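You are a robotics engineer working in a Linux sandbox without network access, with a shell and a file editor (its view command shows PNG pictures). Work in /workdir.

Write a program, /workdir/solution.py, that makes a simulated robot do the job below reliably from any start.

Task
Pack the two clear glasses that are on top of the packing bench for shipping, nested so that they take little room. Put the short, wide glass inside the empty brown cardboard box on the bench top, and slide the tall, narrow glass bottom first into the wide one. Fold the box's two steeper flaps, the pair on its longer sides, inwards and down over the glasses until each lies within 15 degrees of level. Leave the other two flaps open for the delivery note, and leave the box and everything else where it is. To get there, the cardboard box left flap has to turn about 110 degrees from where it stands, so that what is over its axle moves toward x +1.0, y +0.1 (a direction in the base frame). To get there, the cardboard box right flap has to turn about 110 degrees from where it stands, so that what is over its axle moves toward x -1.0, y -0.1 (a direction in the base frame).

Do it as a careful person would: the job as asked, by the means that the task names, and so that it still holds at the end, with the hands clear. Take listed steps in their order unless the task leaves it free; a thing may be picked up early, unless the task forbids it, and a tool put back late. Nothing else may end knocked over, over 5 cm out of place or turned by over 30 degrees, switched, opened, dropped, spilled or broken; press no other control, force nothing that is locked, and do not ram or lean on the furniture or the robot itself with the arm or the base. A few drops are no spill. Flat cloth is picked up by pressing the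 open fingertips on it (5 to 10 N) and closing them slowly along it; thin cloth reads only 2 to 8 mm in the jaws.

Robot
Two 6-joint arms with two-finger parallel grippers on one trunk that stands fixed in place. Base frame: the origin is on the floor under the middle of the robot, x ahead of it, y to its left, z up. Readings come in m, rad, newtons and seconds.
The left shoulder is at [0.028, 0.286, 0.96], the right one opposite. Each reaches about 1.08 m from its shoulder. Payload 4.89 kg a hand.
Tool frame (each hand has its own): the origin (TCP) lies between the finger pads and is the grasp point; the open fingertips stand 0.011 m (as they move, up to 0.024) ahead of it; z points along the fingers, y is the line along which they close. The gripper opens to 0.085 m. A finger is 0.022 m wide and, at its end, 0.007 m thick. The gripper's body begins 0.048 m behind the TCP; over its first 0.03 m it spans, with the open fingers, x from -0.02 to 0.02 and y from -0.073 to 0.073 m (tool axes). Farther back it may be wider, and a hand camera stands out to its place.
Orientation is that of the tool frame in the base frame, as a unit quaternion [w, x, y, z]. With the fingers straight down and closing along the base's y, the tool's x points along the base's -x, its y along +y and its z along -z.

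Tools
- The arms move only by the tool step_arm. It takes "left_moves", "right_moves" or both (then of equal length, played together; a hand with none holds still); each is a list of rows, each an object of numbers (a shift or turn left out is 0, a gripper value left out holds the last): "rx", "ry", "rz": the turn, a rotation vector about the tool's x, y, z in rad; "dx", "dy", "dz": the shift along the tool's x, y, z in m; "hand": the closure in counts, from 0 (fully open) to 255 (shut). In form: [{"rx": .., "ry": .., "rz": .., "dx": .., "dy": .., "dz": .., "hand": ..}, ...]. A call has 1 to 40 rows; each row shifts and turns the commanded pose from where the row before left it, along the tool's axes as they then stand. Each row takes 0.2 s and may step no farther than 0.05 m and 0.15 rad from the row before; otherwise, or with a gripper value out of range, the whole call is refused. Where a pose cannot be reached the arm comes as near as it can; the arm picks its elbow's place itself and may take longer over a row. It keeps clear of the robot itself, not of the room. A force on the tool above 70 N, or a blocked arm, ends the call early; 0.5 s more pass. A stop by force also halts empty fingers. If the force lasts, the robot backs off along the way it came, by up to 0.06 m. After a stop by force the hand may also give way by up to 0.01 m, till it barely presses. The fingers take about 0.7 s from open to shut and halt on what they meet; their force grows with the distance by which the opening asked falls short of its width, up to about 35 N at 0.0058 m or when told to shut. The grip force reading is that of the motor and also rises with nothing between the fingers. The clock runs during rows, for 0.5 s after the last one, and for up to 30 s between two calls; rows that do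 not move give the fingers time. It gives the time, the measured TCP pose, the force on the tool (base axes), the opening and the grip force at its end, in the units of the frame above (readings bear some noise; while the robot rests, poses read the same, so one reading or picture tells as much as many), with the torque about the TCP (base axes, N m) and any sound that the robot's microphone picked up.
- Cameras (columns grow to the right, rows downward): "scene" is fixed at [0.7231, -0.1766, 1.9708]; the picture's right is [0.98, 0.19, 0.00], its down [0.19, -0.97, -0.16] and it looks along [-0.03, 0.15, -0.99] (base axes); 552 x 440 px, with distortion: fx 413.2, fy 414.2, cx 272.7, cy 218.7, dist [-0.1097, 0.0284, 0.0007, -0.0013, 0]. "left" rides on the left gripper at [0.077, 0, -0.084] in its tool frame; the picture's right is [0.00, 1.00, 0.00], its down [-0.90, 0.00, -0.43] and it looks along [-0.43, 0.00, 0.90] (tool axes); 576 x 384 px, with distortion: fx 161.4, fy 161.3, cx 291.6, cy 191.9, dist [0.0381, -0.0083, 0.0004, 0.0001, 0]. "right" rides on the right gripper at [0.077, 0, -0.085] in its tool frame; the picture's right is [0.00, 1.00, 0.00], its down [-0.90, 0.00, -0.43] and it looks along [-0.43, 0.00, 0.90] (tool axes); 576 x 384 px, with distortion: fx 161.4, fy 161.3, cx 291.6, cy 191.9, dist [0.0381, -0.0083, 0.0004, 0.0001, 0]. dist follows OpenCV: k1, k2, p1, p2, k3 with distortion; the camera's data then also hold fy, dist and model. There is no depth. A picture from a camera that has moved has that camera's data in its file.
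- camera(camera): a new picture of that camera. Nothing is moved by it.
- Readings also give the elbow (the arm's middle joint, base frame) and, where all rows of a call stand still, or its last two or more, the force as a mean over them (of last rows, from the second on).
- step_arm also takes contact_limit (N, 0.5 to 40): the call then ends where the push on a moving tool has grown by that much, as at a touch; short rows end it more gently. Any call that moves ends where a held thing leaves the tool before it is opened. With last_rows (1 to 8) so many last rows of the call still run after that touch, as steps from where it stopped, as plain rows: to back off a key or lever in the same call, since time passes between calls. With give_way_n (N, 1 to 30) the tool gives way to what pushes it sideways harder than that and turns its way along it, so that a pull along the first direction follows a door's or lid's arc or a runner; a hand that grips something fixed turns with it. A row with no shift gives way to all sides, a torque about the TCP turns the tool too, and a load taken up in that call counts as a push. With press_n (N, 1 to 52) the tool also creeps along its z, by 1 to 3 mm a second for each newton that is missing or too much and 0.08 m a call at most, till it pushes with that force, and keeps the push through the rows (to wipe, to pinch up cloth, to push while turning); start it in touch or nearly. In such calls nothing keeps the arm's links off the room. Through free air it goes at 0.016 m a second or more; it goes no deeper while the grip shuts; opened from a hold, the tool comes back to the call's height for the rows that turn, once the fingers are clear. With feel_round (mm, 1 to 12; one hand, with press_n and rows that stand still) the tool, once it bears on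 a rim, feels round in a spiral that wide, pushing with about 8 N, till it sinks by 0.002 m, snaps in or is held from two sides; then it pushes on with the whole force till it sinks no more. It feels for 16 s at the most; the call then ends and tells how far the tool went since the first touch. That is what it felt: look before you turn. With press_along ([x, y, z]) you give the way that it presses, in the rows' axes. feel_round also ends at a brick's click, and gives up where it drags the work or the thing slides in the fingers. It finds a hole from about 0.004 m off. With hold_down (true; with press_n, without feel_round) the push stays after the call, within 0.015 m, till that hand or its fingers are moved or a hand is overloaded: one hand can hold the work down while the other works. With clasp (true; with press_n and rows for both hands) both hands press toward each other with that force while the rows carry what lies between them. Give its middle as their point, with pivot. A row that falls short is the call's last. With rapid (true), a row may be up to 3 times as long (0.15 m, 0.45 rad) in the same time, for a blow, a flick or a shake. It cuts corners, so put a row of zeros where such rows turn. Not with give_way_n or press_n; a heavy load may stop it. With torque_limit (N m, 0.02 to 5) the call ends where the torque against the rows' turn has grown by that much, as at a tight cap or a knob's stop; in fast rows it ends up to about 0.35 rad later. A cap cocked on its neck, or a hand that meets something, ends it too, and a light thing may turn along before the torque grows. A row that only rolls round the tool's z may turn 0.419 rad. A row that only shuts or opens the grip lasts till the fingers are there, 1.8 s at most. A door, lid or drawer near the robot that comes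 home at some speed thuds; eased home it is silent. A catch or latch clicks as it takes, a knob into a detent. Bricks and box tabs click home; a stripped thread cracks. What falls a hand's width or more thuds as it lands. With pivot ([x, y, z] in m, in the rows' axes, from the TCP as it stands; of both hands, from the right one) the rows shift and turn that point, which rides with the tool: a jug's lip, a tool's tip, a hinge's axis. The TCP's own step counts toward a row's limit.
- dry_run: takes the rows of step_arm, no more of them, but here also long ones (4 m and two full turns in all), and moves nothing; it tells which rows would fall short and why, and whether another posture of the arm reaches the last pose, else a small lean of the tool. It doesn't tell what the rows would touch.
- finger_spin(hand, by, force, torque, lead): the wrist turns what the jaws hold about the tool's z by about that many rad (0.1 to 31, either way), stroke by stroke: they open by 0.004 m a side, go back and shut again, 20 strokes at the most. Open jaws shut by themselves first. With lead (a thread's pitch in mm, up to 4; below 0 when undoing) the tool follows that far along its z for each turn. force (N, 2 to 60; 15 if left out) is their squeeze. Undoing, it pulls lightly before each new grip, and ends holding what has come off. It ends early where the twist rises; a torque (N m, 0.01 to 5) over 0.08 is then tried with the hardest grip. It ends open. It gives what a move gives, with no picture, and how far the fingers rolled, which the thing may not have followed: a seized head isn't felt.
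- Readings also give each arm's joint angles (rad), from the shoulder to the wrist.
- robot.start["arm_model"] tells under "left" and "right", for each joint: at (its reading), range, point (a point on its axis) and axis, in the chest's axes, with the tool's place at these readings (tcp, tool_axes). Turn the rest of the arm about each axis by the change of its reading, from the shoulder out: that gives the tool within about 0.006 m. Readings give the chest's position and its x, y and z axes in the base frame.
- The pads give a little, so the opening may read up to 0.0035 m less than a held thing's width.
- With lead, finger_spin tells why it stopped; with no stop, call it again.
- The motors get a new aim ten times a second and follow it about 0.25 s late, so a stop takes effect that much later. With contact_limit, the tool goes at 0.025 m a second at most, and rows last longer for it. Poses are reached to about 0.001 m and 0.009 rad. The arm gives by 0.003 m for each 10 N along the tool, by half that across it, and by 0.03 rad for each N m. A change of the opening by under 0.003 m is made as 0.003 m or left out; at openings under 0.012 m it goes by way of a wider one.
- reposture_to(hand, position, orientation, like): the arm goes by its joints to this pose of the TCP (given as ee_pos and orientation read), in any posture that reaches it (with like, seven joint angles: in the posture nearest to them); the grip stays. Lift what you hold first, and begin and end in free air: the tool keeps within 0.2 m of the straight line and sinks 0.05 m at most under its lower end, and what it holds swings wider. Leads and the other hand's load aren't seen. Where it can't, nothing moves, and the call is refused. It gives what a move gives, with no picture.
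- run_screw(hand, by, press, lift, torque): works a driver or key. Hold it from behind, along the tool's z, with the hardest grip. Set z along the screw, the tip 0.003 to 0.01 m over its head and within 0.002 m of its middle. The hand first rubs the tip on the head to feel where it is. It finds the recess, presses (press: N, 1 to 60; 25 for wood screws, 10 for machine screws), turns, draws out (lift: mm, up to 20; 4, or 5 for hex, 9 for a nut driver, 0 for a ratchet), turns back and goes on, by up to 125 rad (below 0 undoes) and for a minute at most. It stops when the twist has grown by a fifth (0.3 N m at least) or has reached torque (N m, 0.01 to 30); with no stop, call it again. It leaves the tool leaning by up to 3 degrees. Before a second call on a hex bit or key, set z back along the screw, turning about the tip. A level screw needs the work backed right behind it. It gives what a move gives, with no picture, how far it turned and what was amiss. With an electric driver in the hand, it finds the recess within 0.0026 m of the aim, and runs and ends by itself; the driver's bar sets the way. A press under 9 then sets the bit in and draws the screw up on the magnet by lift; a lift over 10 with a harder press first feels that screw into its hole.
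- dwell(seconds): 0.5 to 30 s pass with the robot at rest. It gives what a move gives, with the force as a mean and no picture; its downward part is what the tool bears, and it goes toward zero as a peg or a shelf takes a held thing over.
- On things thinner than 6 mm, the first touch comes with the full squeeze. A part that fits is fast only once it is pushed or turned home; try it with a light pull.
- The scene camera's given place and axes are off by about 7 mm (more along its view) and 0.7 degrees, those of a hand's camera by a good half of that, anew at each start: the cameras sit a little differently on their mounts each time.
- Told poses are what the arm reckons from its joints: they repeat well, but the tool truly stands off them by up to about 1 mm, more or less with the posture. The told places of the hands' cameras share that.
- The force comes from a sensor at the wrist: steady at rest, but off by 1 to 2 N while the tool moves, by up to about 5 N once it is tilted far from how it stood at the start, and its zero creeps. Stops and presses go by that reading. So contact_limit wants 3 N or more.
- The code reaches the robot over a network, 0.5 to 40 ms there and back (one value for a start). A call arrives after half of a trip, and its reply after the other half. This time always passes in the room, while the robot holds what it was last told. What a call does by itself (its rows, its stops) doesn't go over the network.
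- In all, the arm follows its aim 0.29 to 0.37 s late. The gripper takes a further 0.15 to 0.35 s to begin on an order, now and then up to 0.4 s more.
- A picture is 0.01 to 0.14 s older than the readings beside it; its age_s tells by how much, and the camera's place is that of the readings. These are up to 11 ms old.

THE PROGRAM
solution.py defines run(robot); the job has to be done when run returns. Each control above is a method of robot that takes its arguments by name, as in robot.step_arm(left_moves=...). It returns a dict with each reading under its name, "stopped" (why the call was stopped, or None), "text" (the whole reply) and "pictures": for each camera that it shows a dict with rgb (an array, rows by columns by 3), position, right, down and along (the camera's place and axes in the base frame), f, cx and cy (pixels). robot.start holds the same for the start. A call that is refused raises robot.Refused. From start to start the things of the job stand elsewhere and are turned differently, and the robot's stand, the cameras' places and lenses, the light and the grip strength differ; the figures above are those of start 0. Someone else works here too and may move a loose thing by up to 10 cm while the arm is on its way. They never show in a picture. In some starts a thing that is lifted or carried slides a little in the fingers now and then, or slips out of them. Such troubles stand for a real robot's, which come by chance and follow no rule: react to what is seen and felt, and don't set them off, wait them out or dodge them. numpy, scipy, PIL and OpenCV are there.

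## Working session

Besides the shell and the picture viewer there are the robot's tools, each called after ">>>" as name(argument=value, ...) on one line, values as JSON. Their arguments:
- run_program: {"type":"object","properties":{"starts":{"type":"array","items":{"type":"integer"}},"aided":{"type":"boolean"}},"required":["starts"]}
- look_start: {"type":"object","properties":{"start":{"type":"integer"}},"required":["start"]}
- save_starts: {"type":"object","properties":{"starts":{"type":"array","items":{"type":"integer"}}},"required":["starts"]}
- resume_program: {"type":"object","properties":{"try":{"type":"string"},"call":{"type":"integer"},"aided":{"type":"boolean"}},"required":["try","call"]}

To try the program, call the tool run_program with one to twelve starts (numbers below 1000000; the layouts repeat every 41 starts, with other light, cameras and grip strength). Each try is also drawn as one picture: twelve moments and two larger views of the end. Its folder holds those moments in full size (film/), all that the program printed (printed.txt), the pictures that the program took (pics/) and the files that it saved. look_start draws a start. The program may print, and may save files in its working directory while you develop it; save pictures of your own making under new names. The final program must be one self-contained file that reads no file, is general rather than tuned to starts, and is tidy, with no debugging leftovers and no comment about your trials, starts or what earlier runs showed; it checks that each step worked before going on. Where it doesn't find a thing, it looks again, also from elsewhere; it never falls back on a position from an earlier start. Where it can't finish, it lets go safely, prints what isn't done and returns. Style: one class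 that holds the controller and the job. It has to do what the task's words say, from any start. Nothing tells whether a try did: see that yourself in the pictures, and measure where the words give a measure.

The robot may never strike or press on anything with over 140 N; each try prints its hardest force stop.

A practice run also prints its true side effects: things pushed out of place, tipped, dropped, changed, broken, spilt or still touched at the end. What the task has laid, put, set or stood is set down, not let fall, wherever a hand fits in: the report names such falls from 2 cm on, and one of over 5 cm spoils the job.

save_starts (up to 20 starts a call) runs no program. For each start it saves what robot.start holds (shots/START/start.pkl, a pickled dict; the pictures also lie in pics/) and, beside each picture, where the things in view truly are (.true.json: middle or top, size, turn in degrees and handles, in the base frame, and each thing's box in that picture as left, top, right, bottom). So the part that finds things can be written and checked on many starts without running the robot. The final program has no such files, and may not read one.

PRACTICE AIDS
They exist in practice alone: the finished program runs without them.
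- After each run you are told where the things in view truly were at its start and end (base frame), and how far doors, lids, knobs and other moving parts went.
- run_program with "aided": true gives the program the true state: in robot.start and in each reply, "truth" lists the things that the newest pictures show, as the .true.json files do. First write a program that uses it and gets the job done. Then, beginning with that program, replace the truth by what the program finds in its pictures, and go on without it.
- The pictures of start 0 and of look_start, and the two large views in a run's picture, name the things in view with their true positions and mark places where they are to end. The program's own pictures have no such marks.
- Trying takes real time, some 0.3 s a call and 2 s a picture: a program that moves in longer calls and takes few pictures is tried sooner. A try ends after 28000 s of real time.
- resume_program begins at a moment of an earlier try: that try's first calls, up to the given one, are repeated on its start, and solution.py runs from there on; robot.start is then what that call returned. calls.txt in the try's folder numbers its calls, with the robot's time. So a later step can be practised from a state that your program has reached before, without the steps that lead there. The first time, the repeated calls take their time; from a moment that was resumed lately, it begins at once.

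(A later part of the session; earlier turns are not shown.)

```bash
cd /workdir/dev && cat > p1_head.py <<'E'
"""Pack two glasses, nested, into the cardboard box and fold its two steep flaps."""

from collections import namedtuple

import cv2
import numpy as np
from scipy import ndimage
from scipy.spatial.transform import Rotation

UP = np.array([0.0, 0.0, 1.0])
HANDS = ("right", "left")

# The right arm (the left one is its mirror image); lengths in m, joints in rad.
ARM_BASE = np.array([0.06, -0.42, 0.96])
UPPER_ARM, FOREARM, WRIST_OFFSET, WRIST_LINK, TOOL_LENGTH = 0.425, 0.392, 0.134, 0.1, 0.242
MIRROR = {"right": np.array([1.0, 1.0, 1.0]), "left": np.array([1.0, -1.0, 1.0])}
JOINT_LOW = np.array([-1.3, -1.0, 0.0, 0.0, 0.3, -3.05])
JOINT_HIGH = np.array([1.3, 1.9, 2.6, 4.2, 2.84, 3.05])
PARKED = np.array([-0.85, -0.35, 1.6, 1.25, 1.57, 0.0])
OPEN_GAP = 0.085
PAD_BALLS = 14

# The room.
BENCH_TOP, CLUTTER_TOP, WALL_X = 0.82, 0.91, 1.2
SHELF_CORNER = (0.97, 1.40)  # x and z of its lower front edge
BENCH_TOOLS_CORNER = (0.93, 0.42, 1.07)  # they stand beyond this x and y, up to this z

# The box: u runs across the hinges of the steep flaps, v along them.
HALF_U, HALF_V, BOX_TOP, BOX_FLOOR, FLAP_LENGTH = 0.102, 0.122, 0.993, 0.824, 0.122
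STEEP, SHALLOW, FOLDED, FOLDED_ENOUGH = np.radians([25.0, 60.0, -87.0, -79.0])
SIDES = (-1, 1)

Glass = namedtuple("Glass", "name radius rim height pad_depth")
WIDE = Glass("short wide glass", 0.0395, 0.0378, 0.092, 0.010)
TALL = Glass("tall narrow glass", 0.0320, 0.0303, 0.118, 0.006)
NESTED_RISE = 0.012

# How a glass sits in the hand: the fingers' tilt when it is upright, and its foot in tool axes.
Grip = namedtuple("Grip", "glass tilt foot")
TILTS = np.radians(np.arange(-10, 56, 5))
HEADINGS = np.radians(np.arange(-180, 180, 7.5))
HOVER = 0.042
AMPLE, ROOMY, TIGHT = 0.024, 0.016, 0.003


def unit(vectors):
    return vectors / np.linalg.norm(vectors, axis=-1, keepdims=True)


def dot(a, b):
    return (a * b).sum(-1)


def vec(*parts):
    return np.stack(np.broadcast_arrays(*parts), -1)


def turned(rotations, vectors):
    return np.einsum("...ij,...j->...i", rotations, vectors)


def beyond(*excesses):
    """Distance to a block, from how far a point lies outside it along each axis."""
    return np.sqrt(sum(np.maximum(excess, 0) ** 2 for excess in excesses))


def grid(*axes):
    return np.stack(np.meshgrid(*axes, indexing="ij"), -1).reshape(-1, len(axes))


class GlassPacker:
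    """Controller and job: sees the bench, plans both arms round the box, and packs it."""

    def __init__(self, robot):
        self.robot = robot
        self.state = robot.start
        self.random = np.random.default_rng(0)
        self.aim = {hand: self.measured_pose(hand) for hand in HANDS}
        self.mount = {}
        self.scene_shift = np.zeros(3)
        self.box = None
        self.flaps = {side: STEEP for side in SIDES}
        self.feet = {}
        self.held = None

E
cat > p2_kin.py <<'E'
    # ---------------------------------------------------------------- kinematics

    @staticmethod
    def tool_axes(heading, tilt):
        """Fingers down, closing level, tilted towards the heading, where the camera sits."""
        x = vec(np.cos(tilt) * np.cos(heading), np.cos(tilt) * np.sin(heading), np.sin(tilt))
        z = vec(np.sin(tilt) * np.cos(heading), np.sin(tilt) * np.sin(heading), -np.cos(tilt))
        return np.stack([x, np.cross(z, x), z], -1)

    @staticmethod
    def inverse(hand, position, axes):
        """Joint angles for tool poses, and the reach that is left over."""
        mirror = MIRROR[hand]
        x, z = axes[..., 0] * mirror, axes[..., 2] * mirror
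        wrist = position * mirror - TOOL_LENGTH * z - ARM_BASE
        offset = np.minimum(WRIST_OFFSET / np.hypot(wrist[..., 0], wrist[..., 1]), 1)
        pan = np.arctan2(wrist[..., 1], wrist[..., 0]) - np.arcsin(offset)
        ahead, aside = vec(np.cos(pan), np.sin(pan), 0), vec(-np.sin(pan), np.cos(pan), 0)
        link = unit(np.cross(z, aside))
        end = wrist - WRIST_LINK * link
        out, up = dot(end, ahead), end[..., 2]
        span = np.hypot(out, up)
        bend = (span ** 2 - UPPER_ARM ** 2 - FOREARM ** 2) / (2 * UPPER_ARM * FOREARM)
        elbow = np.arccos(np.clip(bend, -1, 1))
        lift = np.arctan2(out, up) - np.arctan2(FOREARM * np.sin(elbow),
                                                UPPER_ARM + FOREARM * np.cos(elbow))
        pitch = lift + elbow + np.arctan2(link[..., 2], dot(link, ahead))
        swing = np.arccos(np.clip(dot(z, aside), -1, 1))
        roll = np.arctan2(dot(x, np.cross(link, z)), -dot(x, link))
        return vec(pan, lift, elbow, pitch, swing, roll), UPPER_ARM + FOREARM - span

    @staticmethod
    def forward(hand, joints):
        """Tool position and axes, and points along the forearm and the wrist."""
        pan = joints[..., 0]
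        lift, elbow, pitch, swing, roll = (joints[..., k, None] for k in range(1, 6))
        ahead, aside = vec(np.cos(pan), np.sin(pan), 0), vec(-np.sin(pan), np.cos(pan), 0)
        knee = ARM_BASE + 0.007 * aside + UPPER_ARM * (np.sin(lift) * ahead + np.cos(lift) * UP)
        end = knee + FOREARM * (np.sin(lift + elbow) * ahead + np.cos(lift + elbow) * UP)
        corner = end + (WRIST_OFFSET - 0.007) * aside
        link = np.cos(lift + elbow - pitch) * ahead - np.sin(lift + elbow - pitch) * UP
        z = np.cos(swing) * aside + np.sin(swing) * np.cross(aside, link)
        x = np.sin(roll) * np.cross(link, z) - np.cos(roll) * link
        position = corner + WRIST_LINK * link + TOOL_LENGTH * z
        points = ([knee + (end - knee) * share for share in (0.4, 0.55, 0.7, 0.8, 0.9)]
                  + [end + aside * step for step in (-0.018, 0.015, 0.05, 0.085)]
                  + [corner + link * step for step in (-0.018, 0.015, 0.045, 0.075)])
        mirror = MIRROR[hand]
        x, z = x * mirror, z * mirror
        return position * mirror, np.stack([x, np.cross(z, x), z], -1), np.stack(points, -2) * mirror

    @staticmethod
    def fingertip(gap):
        """How far the fingertips stand ahead of the TCP at this opening."""
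        return np.sqrt(0.057 ** 2 - (gap / 2 - 0.0057) ** 2) - 0.0325

    def grip_at(self, glass, tilt):
        """The grip that takes a glass just under its rim with the middle of the pads."""
        up = np.array([np.sin(tilt), 0, -np.cos(tilt)])
        pad = np.array([0, 0, self.fingertip(2 * glass.radius) - 0.017])
        return Grip(glass, tilt, pad - (glass.height - glass.pad_depth) * up)

    def grip_pose(self, grip, foot, heading):
        """The tool pose at which a gripped glass stands upright on this point."""
        axes = self.tool_axes(heading, grip.tilt)
        return foot - turned(axes, grip.foot), axes

    # ---------------------------------------------------------------- clearance

    def tool_balls(self, gap, grip=None):
        """Balls (x, y, z, radius in tool axes) that fill the hand and its load, pads first."""
        y, tip, shut = gap / 2, self.fingertip(gap), 1 - gap / OPEN_GAP
        if gap == 0:
            balls = [(x, 0, tip - back, 0.0078) for x in (-0.004, 0.004)
                     for back in np.linspace(0.007, 0.034, PAD_BALLS // 2)]
        else:
            balls = [(x, side * (y + 0.004), tip - back, 0.007) for side in SIDES
                     for x in (-0.005, 0.005) for back in (0.006, 0.019)]
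        for side in SIDES:
            balls += [(0, side * (y + 0.007), tip - 0.036, 0.012),
                      (0, side * (y + 0.015), tip - 0.05, 0.017),
                      (0, side * (y / 2 + 0.041 - 0.002 * shut), -0.062 + 0.018 * shut, 0.013),
                      (0, side * (0.058 - 0.006 * shut), -0.084 + 0.021 * shut, 0.014),
                      (0, side * (y / 2 + 0.01), tip / 2 - 0.06, 0.021),
                      (0, side * 0.026, -0.085, 0.024)]
        balls += [(0, 0, -0.09, 0.033), (0.08, -0.008, -0.096, 0.025), (0.08, 0.008, -0.096, 0.025),
                  (0.052, 0, -0.115, 0.018)]
        balls += [(0, 0, z, 0.04) for z in (-0.12, -0.15, -0.18, -0.21, -0.24, -0.262)]
        if grip is not None:
            radius, height = grip.glass.radius, grip.glass.height
            up = np.array([np.sin(grip.tilt), 0, -np.cos(grip.tilt)])
            across = np.array([np.cos(grip.tilt), 0, np.sin(grip.tilt)])
            balls += [(*(grip.foot + up * rise), radius)
                      for rise in np.linspace(radius, height - radius / 2, 4)]
            for angle in np.arange(10) * np.pi / 5:
                out = (radius - 0.009) * (np.cos(angle) * across + [0, np.sin(angle), 0])
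                balls.append((*(grip.foot + out + 0.008 * up), 0.009))
        return np.array(balls)

    def arm_balls(self, hand, joints, balls):
        """Centres and radii of the balls of hand, wrist and forearm at these joint angles."""
        position, axes, points = self.forward(hand, joints)
        tool = position[..., None, :] + balls[:, :3] @ np.swapaxes(axes, -1, -2)
        radii = np.r_[balls[:, 3], np.full(points.shape[-2], 0.041)]
        return np.concatenate([tool, points], -2).astype(np.float32), radii.astype(np.float32)

    @staticmethod
    def box_axes(box):
        yaw = box[..., 2]
        return vec(np.cos(yaw), np.sin(yaw), 0), vec(-np.sin(yaw), np.cos(yaw), 0)

    def box_coordinates(self, points):
        x, y = points[..., 0] - float(self.box[0]), points[..., 1] - float(self.box[1])
        cos, sin = float(np.cos(self.box[2])), float(np.sin(self.box[2]))
        return x * cos + y * sin, y * cos - x * sin, points[..., 2] - BOX_TOP

    @staticmethod
    def board_distance(out, along, rise, angle, length, half_width):
        """Distance to a board that leans outward by an angle from a hinge at the origin."""
        sin, cos = np.sin(angle, dtype=np.float32), np.cos(angle, dtype=np.float32)
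        return beyond(np.abs(out * sin + rise * cos - length / 2) - length / 2,
                      np.abs(along) - half_width, np.abs(out * cos - rise * sin) - 0.002)

    def flap_distance(self, points, side, angle):
        u, v, rise = self.box_coordinates(points)
        return self.board_distance(side * u - HALF_U, v, rise, angle, FLAP_LENGTH, HALF_V)

    def room_distance(self, points, ignore=()):
        """Distance from points to the box, the standing glasses and the room."""
        x, y, z = points[..., 0], points[..., 1], points[..., 2]
        tools_x, tools_y, tools_z = BENCH_TOOLS_CORNER
        distances = [WALL_X - x, beyond(SHELF_CORNER[0] - x, SHELF_CORNER[1] - z),
                     beyond(tools_x - x, tools_y - y, z - tools_z)]
        if self.box is not None:
            u, v, rise = self.box_coordinates(points)
            out_u, out_v, wall = np.abs(u) - HALF_U, np.abs(v) - HALF_V, BOX_TOP - BENCH_TOP
            distances += [self.board_distance(out_u, v, rise, np.pi, wall, HALF_V),
                          self.board_distance(out_v, u, rise, np.pi, wall, HALF_U),
                          self.board_distance(out_v, u, rise - 0.004, SHALLOW, FLAP_LENGTH, HALF_U)]
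            distances += [self.flap_distance(points, side, angle)
                          for side, angle in self.flaps.items() if side not in ignore]
        for glass, foot in self.feet.items():
            if glass not in ignore:
                foot_x, foot_y, foot_z = map(float, foot)
                distances.append(beyond(np.hypot(x - foot_x, y - foot_y) - glass.radius,
                                        z - foot_z - glass.height))
        return np.minimum.reduce(distances)

    @staticmethod
    def joint_margin(joints, spare=np.inf):
        """Room to the joints' limits and to the end of the reach, scaled to weigh as metres."""
        room = np.minimum(joints - JOINT_LOW, JOINT_HIGH - joints).min(-1)
        return np.minimum(0.25 * (room - 0.03), 3 * (spare - 0.002))

    def clearance(self, hand, joints, balls, ignore=()):
        centres, radii = self.arm_balls(hand, joints, balls)
        return (self.room_distance(centres, ignore) - radii).min(-1)

    # ---------------------------------------------------------------- planning

    def search(self, cost, seeds, spread, rounds=12, count=200, keep=10, shrink=0.75):
        """Minimise a vectorised cost by varying the best candidates ever more finely."""
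        pool, costs = seeds, cost(seeds)
        for step in range(rounds):
            best = np.argsort(costs)[:keep]
            pool, costs = pool[best], costs[best]
            noise = self.random.standard_normal((count, pool.shape[1]))
            noise *= self.random.uniform(0.2, 1, (count, 1)) * spread * shrink ** step
            trials = pool[self.random.integers(len(pool), size=count)] + noise
            pool, costs = np.vstack([pool, trials]), np.r_[costs, cost(trials)]
        return pool[costs.argmin()], costs.min()

    def stances(self, hand, grips, feet, rise=HOVER):
        """For each foot point and grip: the best margin of a vertical stroke, and its heading."""
        margins = np.empty((len(feet), len(grips), len(HEADINGS)))
        for index, grip in enumerate(grips):
            position, axes = self.grip_pose(grip, feet[:, None], HEADINGS)
            ignore = (TALL, WIDE) if rise > HOVER else (grip.glass,)
            balls = self.tool_balls(OPEN_GAP, grip)
            margin = np.full(position.shape[:2], np.inf)
            for height in np.linspace(rise, 0, 3):
                joints, spare = self.inverse(hand, position + height * UP, axes)
                margin = np.minimum(margin, self.joint_margin(joints, spare))
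                live = margin > 0
                margin[live] = np.minimum(margin[live],
                                          self.clearance(hand, joints[live], balls, ignore))
            margins[:, index] = self.capped(margin) - 0.004 * abs(grip.tilt - 0.25)
        return margins.max(-1), HEADINGS[margins.argmax(-1)]

    @staticmethod
    def capped(margin):
        return np.minimum(margin, AMPLE + 0.1 * (margin - AMPLE))

    def route(self, hand, goal, gap, effort=1):
        """Dense joint angles from the present aim to a goal and their clearances, or None."""
        start = self.inverse(hand, *self.aim[hand])[0]
        balls = self.tool_balls(gap, self.held)
        ends, radii = self.arm_balls(hand, np.array([start, goal]), balls)
        end_low = (ends[..., 2] - radii).min(-1)
        end_place = self.forward(hand, np.array([start, goal]))[0][:, :2]

        def spread_out(vias, steps):
            vias = vias.reshape(len(vias), -1, 6)
            knots = np.concatenate([np.tile(start, (len(vias), 1, 1)), vias,
                                    np.tile(goal, (len(vias), 1, 1))], 1)
            at = np.linspace(0, knots.shape[1] - 1, steps * (knots.shape[1] - 1) + 1)
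            weights = np.maximum(1 - np.abs(at[:, None] - np.arange(knots.shape[1])), 0)
            return weights @ knots

        def assess(paths):
            position, axes, _ = self.forward(hand, paths)
            centres, radii = self.arm_balls(hand, paths, balls)
            clear = (self.room_distance(centres) - radii).min(-1)
            away = np.linalg.norm(position[..., None, :2] - end_place, axis=-1)
            floor = np.minimum(CLUTTER_TOP, (end_low - 0.035 + away).min(-1))
            clear = np.minimum(clear, (centres[..., 2] - radii).min(-1) - floor)
            return np.minimum(clear, self.joint_margin(paths) + 0.01), position, axes

        def cost(vias):
            paths = spread_out(vias, 10)
            clear, position, axes = assess(paths)
            strides = np.linalg.norm(np.diff(position, axis=1), axis=-1)
            worry = (np.maximum(0.045 - clear, 0) / 0.03) ** 4
            worry += 20 * np.maximum(0.2 - paths[..., 2], 0) / 0.2
            if self.held is not None:
                up = turned(axes, vec(np.sin(self.held.tilt), 0, -np.cos(self.held.tilt)))
                worry += 20 * np.maximum(0.93 - up[..., 2], 0)
            length = np.linalg.norm(np.diff(paths, axis=1), axis=-1).sum(-1)
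            return (((strides + 0.004) * (worry[:, 1:] + worry[:, :-1])).sum(-1)
                    + 3 * (strides ** 2).sum(-1) + 0.03 * length)

        spread = np.tile([0.1, 0.12, 0.2, 0.2, 0.15, 0.3], 3)
        for attempt in range(3 * effort):
            count = 300 * (attempt + 1)
            shares = np.sort(self.random.uniform(-0.4, 1.4, (count, 3, 1)).clip(0, 1), 1)
            raised = self.random.uniform(0, 0.55, (count, 3, 1)) * [0, -1, 0, -0.6, 0, 0]
            drawn_in = self.random.uniform(0, 0.5, (count, 3, 1)) * [0, -0.5, 1, 0.5, 0, 0]
            seeds = (start + shares * (goal - start) + raised + drawn_in).reshape(count, -1)
            seeds[0] = np.linspace(start, goal, 5)[1:-1].ravel()
            vias, _ = self.search(cost, seeds, spread, rounds=16 + 6 * attempt, count=110,
                                  keep=6, shrink=0.91)
            path = spread_out(vias[None], 60)[0]
            clear = assess(path[None])[0][0]
            wanted = min(clear[0] - 0.004, clear[-1] - 0.004, ROOMY if attempt == 0 else 2 * TIGHT)
            if clear.min() >= wanted:
                return path, clear
        return None

    def box_spots(self):
        """Foot points on the floor of the box, and how far each is from its middle."""
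        u, v = grid(np.linspace(-0.048, 0.048, 13), np.linspace(-0.066, 0.066, 17)).T
        across, along = self.box_axes(self.box)
        feet = [*self.box[:2], BOX_FLOOR] + u[:, None] * across + v[:, None] * along
        return feet, np.hypot(u, v)

    def targets(self, hand, grips):
        """Where the gripped glass can be put in the box: feet, margins and headings."""
        if grips[0].glass is TALL:
            feet = self.feet[WIDE][None] + NESTED_RISE * UP
            return (feet, *self.stances(hand, grips, feet, self.nesting_rise()))
        feet, off_centre = self.box_spots()
        margins, headings = self.stances(hand, grips, feet)
        live = margins.max(-1) > max(0, margins.max() - 0.015)
        nesting = np.zeros(len(feet))
        nesting[live] = self.stances(hand, [self.grip_at(TALL, tilt) for tilt in TILTS[2:10]],
                                     feet[live] + NESTED_RISE * UP, self.nesting_rise())[0].max(-1)
        margins = np.minimum(margins, nesting[:, None] + 0.003) - 0.03 * off_centre[:, None]
        return feet, margins, headings

    @staticmethod
    def nesting_rise():
        return WIDE.height - NESTED_RISE + 0.018

    def fold_poses(self, side, shapes, angles):
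        """Tool poses that keep the shut fingers on a flap's outer face as it passes the angles.

        A shape holds three knots: the fingertip's place along and from the hinge, the
        fingers' lean towards x and y, and the camera's heading.
        """
        at = 2 * (angles[0] - angles) / (angles[0] - angles[-1])
        weights = np.maximum(1 - np.abs(at[:, None] - np.arange(3)), 0)
        along, reach, lean_x, lean_y, heading = np.moveaxis(weights @ shapes.reshape(-1, 3, 5), -1, 0)
        lean = Rotation.from_rotvec(vec(lean_y, -lean_x, 0).reshape(-1, 3)).as_matrix()
        axes = lean.reshape(*along.shape, 3, 3) @ self.tool_axes(heading, 0.0)
        across, hinge = self.box_axes(self.box)
        sin, cos = np.sin(angles)[:, None], np.cos(angles)[:, None]
        radial, normal = side * sin * across + cos * UP, side * cos * across - sin * UP
        tip = np.array([0, 0, self.fingertip(0) - 0.007])
        pads = self.tool_balls(0)[:PAD_BALLS]
        offsets = (pads[:, :3] - tip) @ np.swapaxes(axes, -1, -2)
        off_edge = beyond(reach[..., None] + dot(offsets, radial[:, None]) - FLAP_LENGTH,
                          np.abs(along[..., None] + offsets @ hinge) - HALF_V)
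        stand_off = np.sqrt(np.maximum(pads[:, 3] ** 2 - off_edge ** 2, 0)) - dot(offsets, normal[:, None])
        stand_off = np.where(off_edge < pads[:, 3], stand_off, 0).max(-1) + 0.002
        contact = ([*self.box[:2], BOX_TOP] + side * HALF_U * across + along[..., None] * hinge
                   + reach[..., None] * radial + stand_off[..., None] * normal)
        inset = np.minimum(np.minimum(FLAP_LENGTH - reach, HALF_V - np.abs(along)), reach - 0.05)
        return contact - turned(axes, tip), axes, inset, dot(axes[..., 2], normal)

    def plan_fold(self, hand, side):
        """The best stroke of this hand for folding a flap: its margin, positions and axes."""
        first = self.flaps[side] + np.radians(8)
        angles = np.linspace(first, FOLDED, 13)
        balls = self.tool_balls(0)
        allowance = np.where(np.arange(len(balls) + 13) < PAD_BALLS + 12, 0.014, 0.004)

        def margins(shapes):
            position, axes, inset, hooking = self.fold_poses(side, shapes, angles)
            joints, spare = self.inverse(hand, position, axes)
            centres, radii = self.arm_balls(hand, joints, balls)
            own = self.flap_distance(centres, side, angles[:, None]) - radii + allowance
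            jump = np.abs(np.diff(joints, axis=1, prepend=joints[:, :1])).max(-1)
            return np.minimum.reduce([(self.room_distance(centres, (side,)) - radii).min(-1),
                                      own[..., PAD_BALLS:].min(-1), inset, 0.06 * (0.9 - hooking),
                                      self.joint_margin(joints, spare), 0.1 * (0.6 - jump)])

        def cost(shapes):
            margin = self.capped(margins(shapes))
            turning = np.abs(np.diff(shapes.reshape(-1, 3, 5)[..., 2:], axis=1)).sum((1, 2))
            leaning = np.abs(shapes.reshape(-1, 3, 5)[..., 2:4]).mean((1, 2))
            return -margin.min(-1) - 0.3 * margin.mean(-1) + 0.0005 * turning + 0.001 * leaning

        knots = self.random.uniform([-0.11, 0.08, -0.3, -0.9, -np.pi], [0.11, 0.11, 1.0, 0.9, np.pi],
                                    (1500, 5))
        seeds = np.tile(knots, 3) * np.r_[np.ones(5), 0.8, 1, 0.8, 0.8, 1, 0.6, 0.9, 0.7, 0.6, 1]
        shape, _ = self.search(cost, seeds, np.tile([0.02, 0.008, 0.15, 0.15, 0.3], 3),
                               rounds=30, count=150, keep=12, shrink=0.93)
        position, axes, _, _ = self.fold_poses(side, shape[None], np.linspace(first, FOLDED, 39))
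        return margins(shape[None]).min(), position[0], axes[0]

E
cat > offl.py <<'E'
import pickle,json,time,sys,types
import numpy as np
def load(parts=('p1_head','p2_kin'),extra=''):
    src=''.join(open(f'/workdir/dev/{p}.py').read() for p in parts)+extra
    m=types.ModuleType('m'); exec(compile(src,'sol','exec'),m.__dict__); return m
MP='''    def measured_pose(self, hand):
        w, x, y, z = self.state[hand + "_orientation"]
        return np.array(self.state[hand + "_ee_pos"]), Rotation.from_quat([x, y, z, w]).as_matrix()
'''
def truth(s):
    T={}
    for c in ['scene','left','right']:
        for t in json.load(open(f'/workdir/shots/{s}/pics/000_{c}.true.json'))['things']: T.setdefault(t['name'],t)
    return T
def packer(m,s,settruth=True):
    r=types.SimpleNamespace(start=pickle.load(open(f'/workdir/shots/{s}/start.pkl','rb')))
    g=m.GlassPacker(r); T=truth(s)
    if settruth:
        b=T['cardboard box']; g.box=np.array([*b['centre'][:2],np.radians(b['yaw'])])
        g.feet={m.WIDE:np.array([*T['tea glass']['centre'][:2],.82]),m.TALL:np.array([*T['drinking glass']['centre'][:2],.82])}
    return g
E
cat > t5.py <<'E'
from offl import *
m=load(extra=MP)
for s in range(int(sys.argv[1]),20,2):
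    g=packer(m,s); t=time.time(); line=f'{s:2d}'
    if s==0:
        q=g.inverse('left',*g.aim['left'])[0]; print(q,np.abs(g.forward('left',q)[0]-g.aim['left'][0]).max(),np.abs(g.forward('left',q)[1]-g.aim['left'][1]).max(),g.forward('left',m.PARKED)[0])
    grips=[g.grip_at(m.WIDE,a) for a in m.TILTS]
    for h in m.HANDS:
        feet,M,H=g.targets(h,grips); P,PH=g.stances(h,grips,g.feet[m.WIDE][None])
        i,j=np.unravel_index(M.argmax(),M.shape); B=np.minimum(M,P); k,l=np.unravel_index(B.argmax(),B.shape)
        line+=f' | {h} put {M.max()*1e3:5.1f} t{np.degrees(m.TILTS[j]):3.0f} pick {max(P.max()*1e3,-99):5.1f} both {max(B.max()*1e3,-99):5.1f} t{np.degrees(m.TILTS[l]):3.0f}'
    line+=f' {time.time()-t:.1f}s'; t=time.time(); g.feet={}
    order=sorted(m.SIDES,key=lambda sd:sd*np.cos(g.box[2]))
    for sd in order:
        line+=' | fold '+' '.join(f'{max(g.plan_fold(h,sd)[0]*1e3,-99):5.1f}' for h in m.HANDS); g.flaps[sd]=m.FOLDED
    print(line+f' {time.time()-t:.1f}s',flush=True)
E
export OMP_NUM_THREADS=1 OPENBLAS_NUM_THREADS=1; (python3 t5.py 0 > a.txt & python3 t5.py 1 > b.txt; wait); sort -n a.txt b.txt
```

```text
 0 | right put   5.4 t 30 pick  15.1 both   2.2 t 20 | left put  23.5 t 15 pick -99.0 both -99.0 t 55 1.3s | fold  34.6  34.9 | fold   7.7   2.0 1.9s
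[ 0.23774736 -0.13073572  1.37973368  1.24947094  1.56885306  0.23974782] 5.551115123125783e-17 2.220446049250313e-16 [0.37614932 0.57655563 1.24083985]
 1 | right put   4.1 t -5 pick  34.2 both   2.0 t-10 | left put  24.9 t 15 pick -99.0 both -99.0 t 55 3.1s | fold  34.0  30.5 | fold   1.9  13.5 1.9s
 2 | right put   8.9 t-10 pick  21.3 both   0.7 t 20 | left put  24.8 t 15 pick  -8.5 both  -8.5 t 55 2.5s | fold  34.2  31.7 | fold   2.1  13.6 1.8s
 3 | right put  21.8 t 10 pick  29.8 both  21.8 t 10 | left put  15.7 t 15 pick  -1.7 both  -1.7 t 25 1.8s | fold  25.7  33.5 | fold  13.4   2.1 1.8s
 4 | right put  -0.3 t 15 pick  22.4 both  -1.2 t 20 | left put  24.9 t 15 pick  -5.3 both  -5.3 t 55 1.5s | fold  33.4  33.3 | fold  -5.8  13.6 1.8s
 5 | right put  -1.5 t 35 pick  24.0 both  -1.5 t 35 | left put  24.5 t 15 pick  21.7 both  13.8 t 40 1.5s | fold  34.2  34.8 | fold   1.9   2.1 1.8s
 6 | right put  24.0 t 15 pick  35.4 both  24.0 t 15 | left put  24.7 t 15 pick -99.0 both -99.0 t 55 2.9s | fold  34.1  34.6 | fold   2.0  13.3 1.7s
 7 | right put  15.8 t 15 pick  27.4 both  15.8 t 15 | left put   5.5 t -5 pick  17.5 both  -3.4 t 55 1.1s | fold  25.2  32.0 | fold  13.5  12.0 1.8s
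 8 | right put  -0.6 t 20 pick  23.3 both  -0.6 t 20 | left put  24.9 t 15 pick -11.2 both -11.2 t 55 1.7s | fold  35.1  33.6 | fold  -6.6  12.8 1.8s
 9 | right put  10.3 t 15 pick  30.8 both  10.3 t 15 | left put  24.9 t 15 pick  -4.3 both  -4.3 t 50 2.2s | fold  35.5  35.0 | fold   2.0  12.9 1.8s
10 | right put  21.3 t 20 pick  39.9 both  21.3 t 20 | left put  24.1 t 15 pick  16.0 both   3.1 t 40 2.4s | fold  25.4  32.7 | fold  13.3  13.5 1.6s
11 | right put  17.8 t 20 pick  35.4 both  17.8 t 20 | left put  12.5 t 10 pick -99.0 both -99.0 t 55 1.5s | fold  24.7  32.4 | fold  13.6  13.1 1.7s
12 | right put  24.5 t 10 pick  36.1 both  24.5 t 10 | left put  24.3 t 15 pick -99.0 both -99.0 t 55 2.6s | fold  28.5  33.4 | fold  13.5   2.1 1.6s
13 | right put  -0.8 t 20 pick  25.7 both  -0.8 t 20 | left put  24.8 t 15 pick  20.6 both   3.6 t 50 2.1s | fold  34.6  33.7 | fold -37.3  13.5 1.6s
14 | right put  24.2 t 15 pick  30.2 both  24.2 t 15 | left put  19.3 t 15 pick -50.6 both -50.6 t 55 2.1s | fold  28.1  34.1 | fold  13.6   2.0 1.6s
15 | right put  12.6 t 15 pick  25.5 both  12.6 t 15 | left put  12.6 t 10 pick  -1.5 both  -2.0 t 35 1.3s | fold  26.5  33.1 | fold  13.4   2.1 1.6s
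16 | right put  19.6 t 20 pick  31.5 both  19.6 t 20 | left put  17.2 t 15 pick -99.0 both -99.0 t 55 1.8s | fold  24.7  32.5 | fold  13.4  13.4 1.6s
17 | right put  -0.1 t 25 pick  23.6 both  -1.7 t 30 | left put  24.3 t 15 pick  -1.4 both  -1.4 t 25 2.0s | fold  14.1  35.2 | fold  13.5  13.6 1.5s
18 | right put  15.3 t 15 pick  31.6 both  15.3 t 15 | left put  24.7 t 15 pick -99.0 both -99.0 t 55 2.5s | fold  34.4  30.9 | fold   2.0  13.6 1.5s
19 | right put  13.7 t 20 pick  24.9 both  13.7 t 20 | left put  -2.3 t 35 pick -99.0 both -99.0 t 55 0.7s | fold  24.0  32.0 | fold  13.6  11.3 1.5s
```

```bash
cd /workdir/dev && python3 - <<'E'
s=open('p2_kin.py').read()
s=s.replace('''            own = self.flap_distance(centres, side, angles[:, None]) - radii + allowance
''','''            own = np.minimum.reduce([self.flap_distance(centres, side, angles[:, None])]
                                    + [self.flap_distance(centres, other, FOLDED) for other in folded])
            own += allowance - radii
''')
s=s.replace('''            return np.minimum.reduce([(self.room_distance(centres, (side,)) - radii).min(-1),
''','''            return np.minimum.reduce([(self.room_distance(centres, (side, *folded)) - radii).min(-1),
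''')
s=s.replace('''        balls = self.tool_balls(0)
        allowance''','''        balls = self.tool_balls(0)
        folded = [-side] if self.flaps[-side] < FOLDED_ENOUGH else []
        allowance''')
s=s.replace('''    def fold_poses(self''','''    def plan_transfer(self, glass):
        """Hand, grip and heading to take a glass with, and whether to set it down on the way."""
        grips = [self.grip_at(glass, tilt) for tilt in TILTS]
        picks = {hand: self.stances(hand, grips, self.feet[glass][None]) for hand in HANDS}
        puts = {hand: self.targets(hand, grips)[1].max(0) for hand in HANDS}
        values = np.array([np.minimum(picks[hand][0][0], puts[hand]) for hand in HANDS])
        relay = False
        if values.max() < min(ROOMY, max(put.max() for put in puts.values()) - 0.004):
            _, onward, stances = self.relay_spots(glass, puts)
            relayed = np.array([np.minimum(picks[hand][0][0] + 0.008,
                                           np.minimum(stances[hand], onward[:, None]).max(0))
                                + 0.1 * np.minimum(picks[hand][0][0], AMPLE) for hand in HANDS])
            if relayed.max() > values.max() + 0.006:
                values, relay = relayed, True
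        which, tilt = np.unravel_index(values.argmax(), values.shape)
        margins, headings = picks[HANDS[which]]
        print('DBG transfer', glass.name, HANDS[which], 'tilt', np.degrees(TILTS[tilt]).round(), 'value', values.max().round(4), 'pick', margins[0, tilt].round(4), 'relay', relay)
        if min(values.max(), margins[0, tilt]) < 0:
            raise RuntimeError(f"no hand has room to move the {glass.name}")
        return HANDS[which], grips[tilt], headings[0, tilt], relay

    def relay_spots(self, glass, puts=None):
        """Free spots on the bench, how well the glass gets from each into the box, and stances."""
        grips = [self.grip_at(glass, tilt) for tilt in TILTS]
        puts = puts or {hand: self.targets(hand, grips)[1].max(0) for hand in HANDS}
        spots = self.free_spots()
        stances = {hand: self.stances(hand, grips, spots)[0] for hand in HANDS}
        onward = np.max([np.minimum(stances[hand], puts[hand]).max(-1) for hand in HANDS], 0)
        return spots, onward, stances

    def fold_poses(self''')
open('p2_kin.py','w').write(s)
E
cat > p3_move.py <<'E'
    # ---------------------------------------------------------------- motion

    def measured_pose(self, hand):
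        w, x, y, z = self.state[hand + "_orientation"]
        return np.array(self.state[hand + "_ee_pos"]), Rotation.from_quat([x, y, z, w]).as_matrix()

    def gap(self, hand):
        gap = self.state[hand + "_finger_gap"]
        return 0 if gap < 0.005 else min(gap, OPEN_GAP)

    def send(self, hand, poses, **options):
        """Step through the poses, one row each; False if the robot stopped on the way."""
        for first in range(0, len(poses), 40):
            position, axes = self.aim[hand]
            rows = []
            for next_position, next_axes in poses[first:first + 40]:
                step = (*(next_position - position) @ axes,
                        *Rotation.from_matrix(axes.T @ next_axes).as_rotvec())
                rows.append(dict(zip(("dx", "dy", "dz", "rx", "ry", "rz"), map(float, step))))
                position, axes = next_position, next_axes
            self.state = self.robot.step_arm(**{hand + "_moves": rows}, **options)
            read_position, read_axes = self.measured_pose(hand)
            shift, turn = read_position - position, Rotation.from_matrix(axes.T @ read_axes).as_rotvec()
            astray = np.linalg.norm(shift) > 0.005 or np.linalg.norm(turn) > 0.03
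            print('DBG   send', hand, len(rows), 't', self.state['t'], (shift * 1e3).round(1), (turn * 1e3).round(1), self.state[hand + '_ft_force'], self.state[hand + '_finger_gap'], (self.state['stopped'] or '')[:110], [l for l in self.state['text'].split('\n') if 'sound' in l or 'heard' in l or 'short' in l])
            # Readings are noisy, so the aim only leans towards them unless the arm fell behind.
            position = position + shift * (1 if astray or self.state["stopped"] else 0.3)
            turn *= 1 if np.linalg.norm(turn) > 0.012 else 0.2
            self.aim[hand] = position, axes @ Rotation.from_rotvec(turn).as_matrix()
            if astray or self.state["stopped"]:
                return False
        return True

    def slide(self, hand, goal, step=0.01, **options):
        """Move the tool along a straight line without turning it."""
        position, axes = self.aim[hand]
        count = int(np.linalg.norm(goal - position) / step) + 1
        return self.send(hand, [(point, axes) for point in np.linspace(position, goal, count + 1)[1:]],
                         **options)

    def rise(self, hand, height):
        """Lift the tool straight up, as far as the arm reaches."""
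        position, axes = self.aim[hand]
        goals = position + np.linspace(0, height, 12)[:, None] * UP
        reachable = self.inverse(hand, goals, axes)[1] > 0.002
        return self.slide(hand, goals[max(reachable.sum() - 1, 0)])

    def follow(self, hand, path, clear):
        """Follow dense joint angles, the more slowly the nearer things are."""
        positions, axes, _ = self.forward(hand, path)
        pace = np.clip(0.6 * clear[1:], 0.01, 0.03 if self.held else 0.04)
        turns = Rotation.from_matrix(np.swapaxes(axes[:-1], 1, 2) @ axes[1:]).magnitude()
        rows = np.r_[0, np.cumsum(np.maximum.reduce(
            [np.linalg.norm(np.diff(positions, axis=0), axis=1) / pace, turns / 0.11,
             np.abs(np.diff(path, axis=0)).max(1) / 0.12]) + 1e-9)]
        marks = np.linspace(0, rows[-1], int(rows[-1]) + 2)[1:]
        joints = vec(*(np.interp(marks, rows, angles) for angles in path.T))
        return self.send(hand, list(zip(*self.forward(hand, joints)[:2])))

    def travel(self, hand, goal, look_before=None):
        """Go to joint angles round all obstacles; False if that didn't come off.

        With look_before, pause that far from the goal and go on only if nothing has moved.
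        """
        found = self.route(hand, goal, self.gap(hand))
        if found is None:
            print('DBG no route')
            return False
        path, clear = found
        print('DBG  route', hand, 'clear', (clear[[0, clear.argmin(), -1]] * 1e3).round(1))
        if look_before is not None:
            positions = self.forward(hand, path)[0]
            far = np.flatnonzero(np.linalg.norm(positions - positions[-1], axis=1) > look_before)
            pause = far[-1] if len(far) else 0
            if pause > 0 and not self.follow(hand, path[:pause + 1], clear[:pause + 1]):
                return False
            if self.glance(hand):
                return False
            path, clear = path[pause:], clear[pause:]
        return self.follow(hand, path, clear)

    def set_fingers(self, hand, closure):
        self.state = self.robot.step_arm(**{hand + "_moves": [{"hand": closure}]})

    def park(self, hand):
        """Swing an arm out to its side, clear of the other arm and of the scene camera's view."""
        for _ in range(3):
            joints = self.inverse(hand, *self.aim[hand])[0]
            if np.abs(joints - PARKED)[:5].max() < 0.05:
                return
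            self.travel(hand, np.r_[PARKED[:5], np.clip(joints[5], -2.6, 2.6)])
        raise RuntimeError(f"the {hand} arm finds no way back to its side")

    def make_way(self, hand):
        self.park(HANDS[hand == HANDS[0]])

E
cat > p4_stub.py <<'E'
    # ---------------------------------------------------------------- stub sight

    def picture(self, name):
        import pickle
        reply = self.robot.camera(camera=name)
        self.count = getattr(self, 'count', 0) + 1
        pic = dict(reply['pictures'][name]); pic['rgb'] = cv2.imencode('.png', pic['rgb'])[1]
        pickle.dump(dict(name=name, pic=pic, truth=reply.get('truth'), state={k: v for k, v in self.state.items() if k != 'pictures'}, aim=self.aim,
                         held=None if self.held is None else (self.held.glass.name, self.held.tilt, self.held.foot), tag=self.tag), open(f'snap{self.count:03d}_{name}.pkl', 'wb'))
        self.truth = reply['truth']
        return reply['pictures'][name]

    def read_truth(self):
        moved = False
        for t in self.truth:
            if t['name'] == 'cardboard box':
                box = np.array([*t['centre'][:2], np.radians(t['yaw'])])
                if self.box is not None and np.linalg.norm(box[:2] - self.box[:2]) > .005: moved = True; print('DBG box moved', self.box, box)
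                self.box = box
            for side, n in ((-1, 'left'), (1, 'right')):
                if t['name'] == f'cardboard box {n} flap':
                    self.flaps[side] = np.radians(t['now'])
            for glass, n in ((WIDE, 'tea glass'), (TALL, 'drinking glass')):
                if t['name'] == n:
                    if self.held is not None and self.held.glass is glass:
                        p, R = self.aim[self.hand]; up = R @ [np.sin(self.held.tilt), 0, -np.cos(self.held.tilt)]
                        d = np.array(t['centre']) - (p + R @ self.held.foot + up * glass.height / 2)
                        print('DBG   held off', (d * 1e3).round(1), 'tilt', t['tilt'], np.degrees(np.arccos(min(1, up[2]))).round(1))
                        continue
                    foot = np.array([*t['centre'][:2], t['foot_top_z'][0]])
                    if t['tilt'] > 5: print('DBG TILTED', t)
                    if glass in self.feet and np.linalg.norm(foot - self.feet[glass]) > .005: moved = True; print('DBG glass moved', n, self.feet[glass], foot)
                    self.feet[glass] = foot
        return moved

    def glance(self, hand, tag='glance'):
        self.hand = hand; self.tag = tag
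        self.picture(hand); moved = self.read_truth()
        if tag == 'glance':
            self.picture('scene'); moved |= self.read_truth()
        return moved

    def survey(self):
        self.tag = 'survey'
        self.make_way('right')
        self.picture('scene'); self.read_truth()
        goal = self.inverse('right', np.array([0.68, self.box[1] - 0.2, 1.2]), self.tool_axes(0.9, 0.65))[0]
        self.travel('right', goal)
        self.glance('right', 'survey')

    def free_spots(self):
        spots = grid(np.arange(0.68, 0.9, 0.025), np.arange(-0.36, 0.0, 0.025), [BENCH_TOP])
        return spots[self.room_distance(spots + 0.05 * UP) > 0.06]

E
cat > p5_job.py <<'E'
    # ---------------------------------------------------------------- the job

    def holds(self, hand, glass):
        return abs(self.state[hand + "_finger_gap"] - 2 * glass.radius) < 0.006

    def is_packed(self, glass):
        if glass not in self.feet:
            return False
        u, v, _ = self.box_coordinates(self.feet[glass])
        inside = abs(u) < HALF_U and abs(v) < HALF_V
        if glass is WIDE:
            return inside
        return inside and np.linalg.norm((self.feet[TALL] - self.feet[WIDE])[:2]) < 0.012

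    def pick(self, hand, grip, heading):
        """Take a standing glass and lift it a little; False if it has to be tried afresh."""
        glass = grip.glass
        self.make_way(hand)
        position, axes = self.grip_pose(grip, self.feet[glass], heading)
        if not self.travel(hand, self.inverse(hand, position + HOVER * UP, axes)[0], 0.11):
            return False
        if self.glance(hand, 'hover'):
            return False
        position, axes = self.grip_pose(grip, self.feet[glass], heading)
        self.send(hand, [(position + HOVER * UP, axes)])
        if self.slide(hand, position, 0.005, contact_limit=4):
            self.set_fingers(hand, 255)
            if self.holds(hand, glass):
                self.held = grip
                del self.feet[glass]
                self.glance(hand, 'gripped')
                self.rise(hand, HOVER)
                return True
            self.set_fingers(hand, 0)
        self.rise(hand, HOVER)
        return False

    def destination(self, hand, relay):
        """Foot point and heading for the held glass, in the box or else on the bench."""
        if not relay:
            feet, margins, headings = self.targets(hand, [self.held])
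            if margins.max() > 0:
                print('DBG  destination', margins.max().round(4), np.round(self.box_coordinates(feet[margins.argmax()]), 3))
                return feet[margins.argmax()], headings[margins.argmax(), 0]
        spots, onward, _ = self.relay_spots(self.held.glass)
        margins, headings = self.stances(hand, [self.held], spots)
        way = np.linalg.norm(spots - self.aim[hand][0], axis=1)
        best = (np.minimum(margins[:, 0], onward) - 0.005 * way).argmax()
        print('DBG  relay spot', spots[best], margins[best].round(4), onward[best].round(4))
        return spots[best], headings[best, 0]

    def put(self, hand, relay):
        """Carry the held glass to its place and set it down there."""
        glass = self.held.glass
        for _ in range(5):
            if not self.holds(hand, glass):
                print('DBG LOST')
                self.held = None
                self.set_fingers(hand, 0)
                self.glance(hand)
                return
            foot, heading = self.destination(hand, relay)
            nesting = foot[2] > BOX_FLOOR + 0.005
            position, axes = self.grip_pose(self.held, foot, heading)
            above = position + (self.nesting_rise() if nesting else HOVER) * UP
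            pause = 0.1 if foot[2] < BOX_FLOOR else 0.16 if nesting else 0.22
            if not self.travel(hand, self.inverse(hand, above, axes)[0], pause):
                continue
            if self.glance(hand, 'above'):
                continue
            if self.slide(hand, position + 0.015 * UP, 0.005, contact_limit=4):
                self.slide(hand, position - 0.012 * UP, 0.002, contact_limit=4)
            height = self.aim[hand][0][2] - position[2]
            print('DBG  touch at', height)
            if not self.holds(hand, glass):
                continue
            if height > 0.02:
                self.slide(hand, above)
                continue
            self.set_fingers(hand, 0)
            self.held = None
            self.feet[glass] = foot
            self.rise(hand, HOVER)
            self.glance(hand, 'released')
            return
        raise RuntimeError(f"the {glass.name} couldn't be set down")

    def pack(self, glass):
        for _ in range(10):
            if glass not in self.feet:
                self.survey()
            if self.is_packed(glass):
                return
            hand, grip, heading, relay = self.plan_transfer(glass)
            if self.pick(hand, grip, heading):
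                self.put(hand, relay)
        raise RuntimeError(f"the {glass.name} isn't in its place")

    def fold(self, side):
        for _ in range(4):
            if self.flaps[side] < FOLDED_ENOUGH:
                return
            plans = {hand: self.plan_fold(hand, side) for hand in HANDS}
            out = {hand: self.inverse(hand, *self.aim[hand])[0][0] > PARKED[0] + 0.05 for hand in HANDS}
            hand = max(HANDS, key=lambda each: min(plans[each][0], 0.02) + 0.002 * out[each])
            margin, positions, axes = plans[hand]
            print('DBG fold', side, hand, {h: round(p[0], 4) for h, p in plans.items()})
            self.make_way(hand)
            if self.gap(hand) > 0:
                self.set_fingers(hand, 255)
            if not self.travel(hand, self.inverse(hand, positions[0], axes[0])[0], 0.1):
                continue
            self.follow(hand, self.inverse(hand, positions, axes)[0], np.zeros(len(positions)))
            self.flaps[side] = FOLDED
            self.rise(hand, 0.05)
            self.glance(hand)
            print('DBG flaps', {k: np.degrees(v).round(1) for k, v in self.flaps.items()})
        raise RuntimeError("a steep flap doesn't lie level")

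    def run(self):
        try:
            self.survey()
            for glass in (WIDE, TALL):
                self.pack(glass)
            for side in sorted(SIDES, key=lambda each: each * np.cos(self.box[2])):
                self.fold(side)
            for hand in HANDS:
                self.park(hand)
            self.tag = 'end'; self.picture('scene')
            print('DONE')
        except (RuntimeError, self.robot.Refused) as trouble:
            print("Not done:", trouble)


def run(robot):
    GlassPacker(robot).run()
E
cat p1_head.py p2_kin.py p3_move.py p4_stub.py p5_job.py > ../solution.py; python3 -m py_compile ../solution.py
```

```text
(no output)
```

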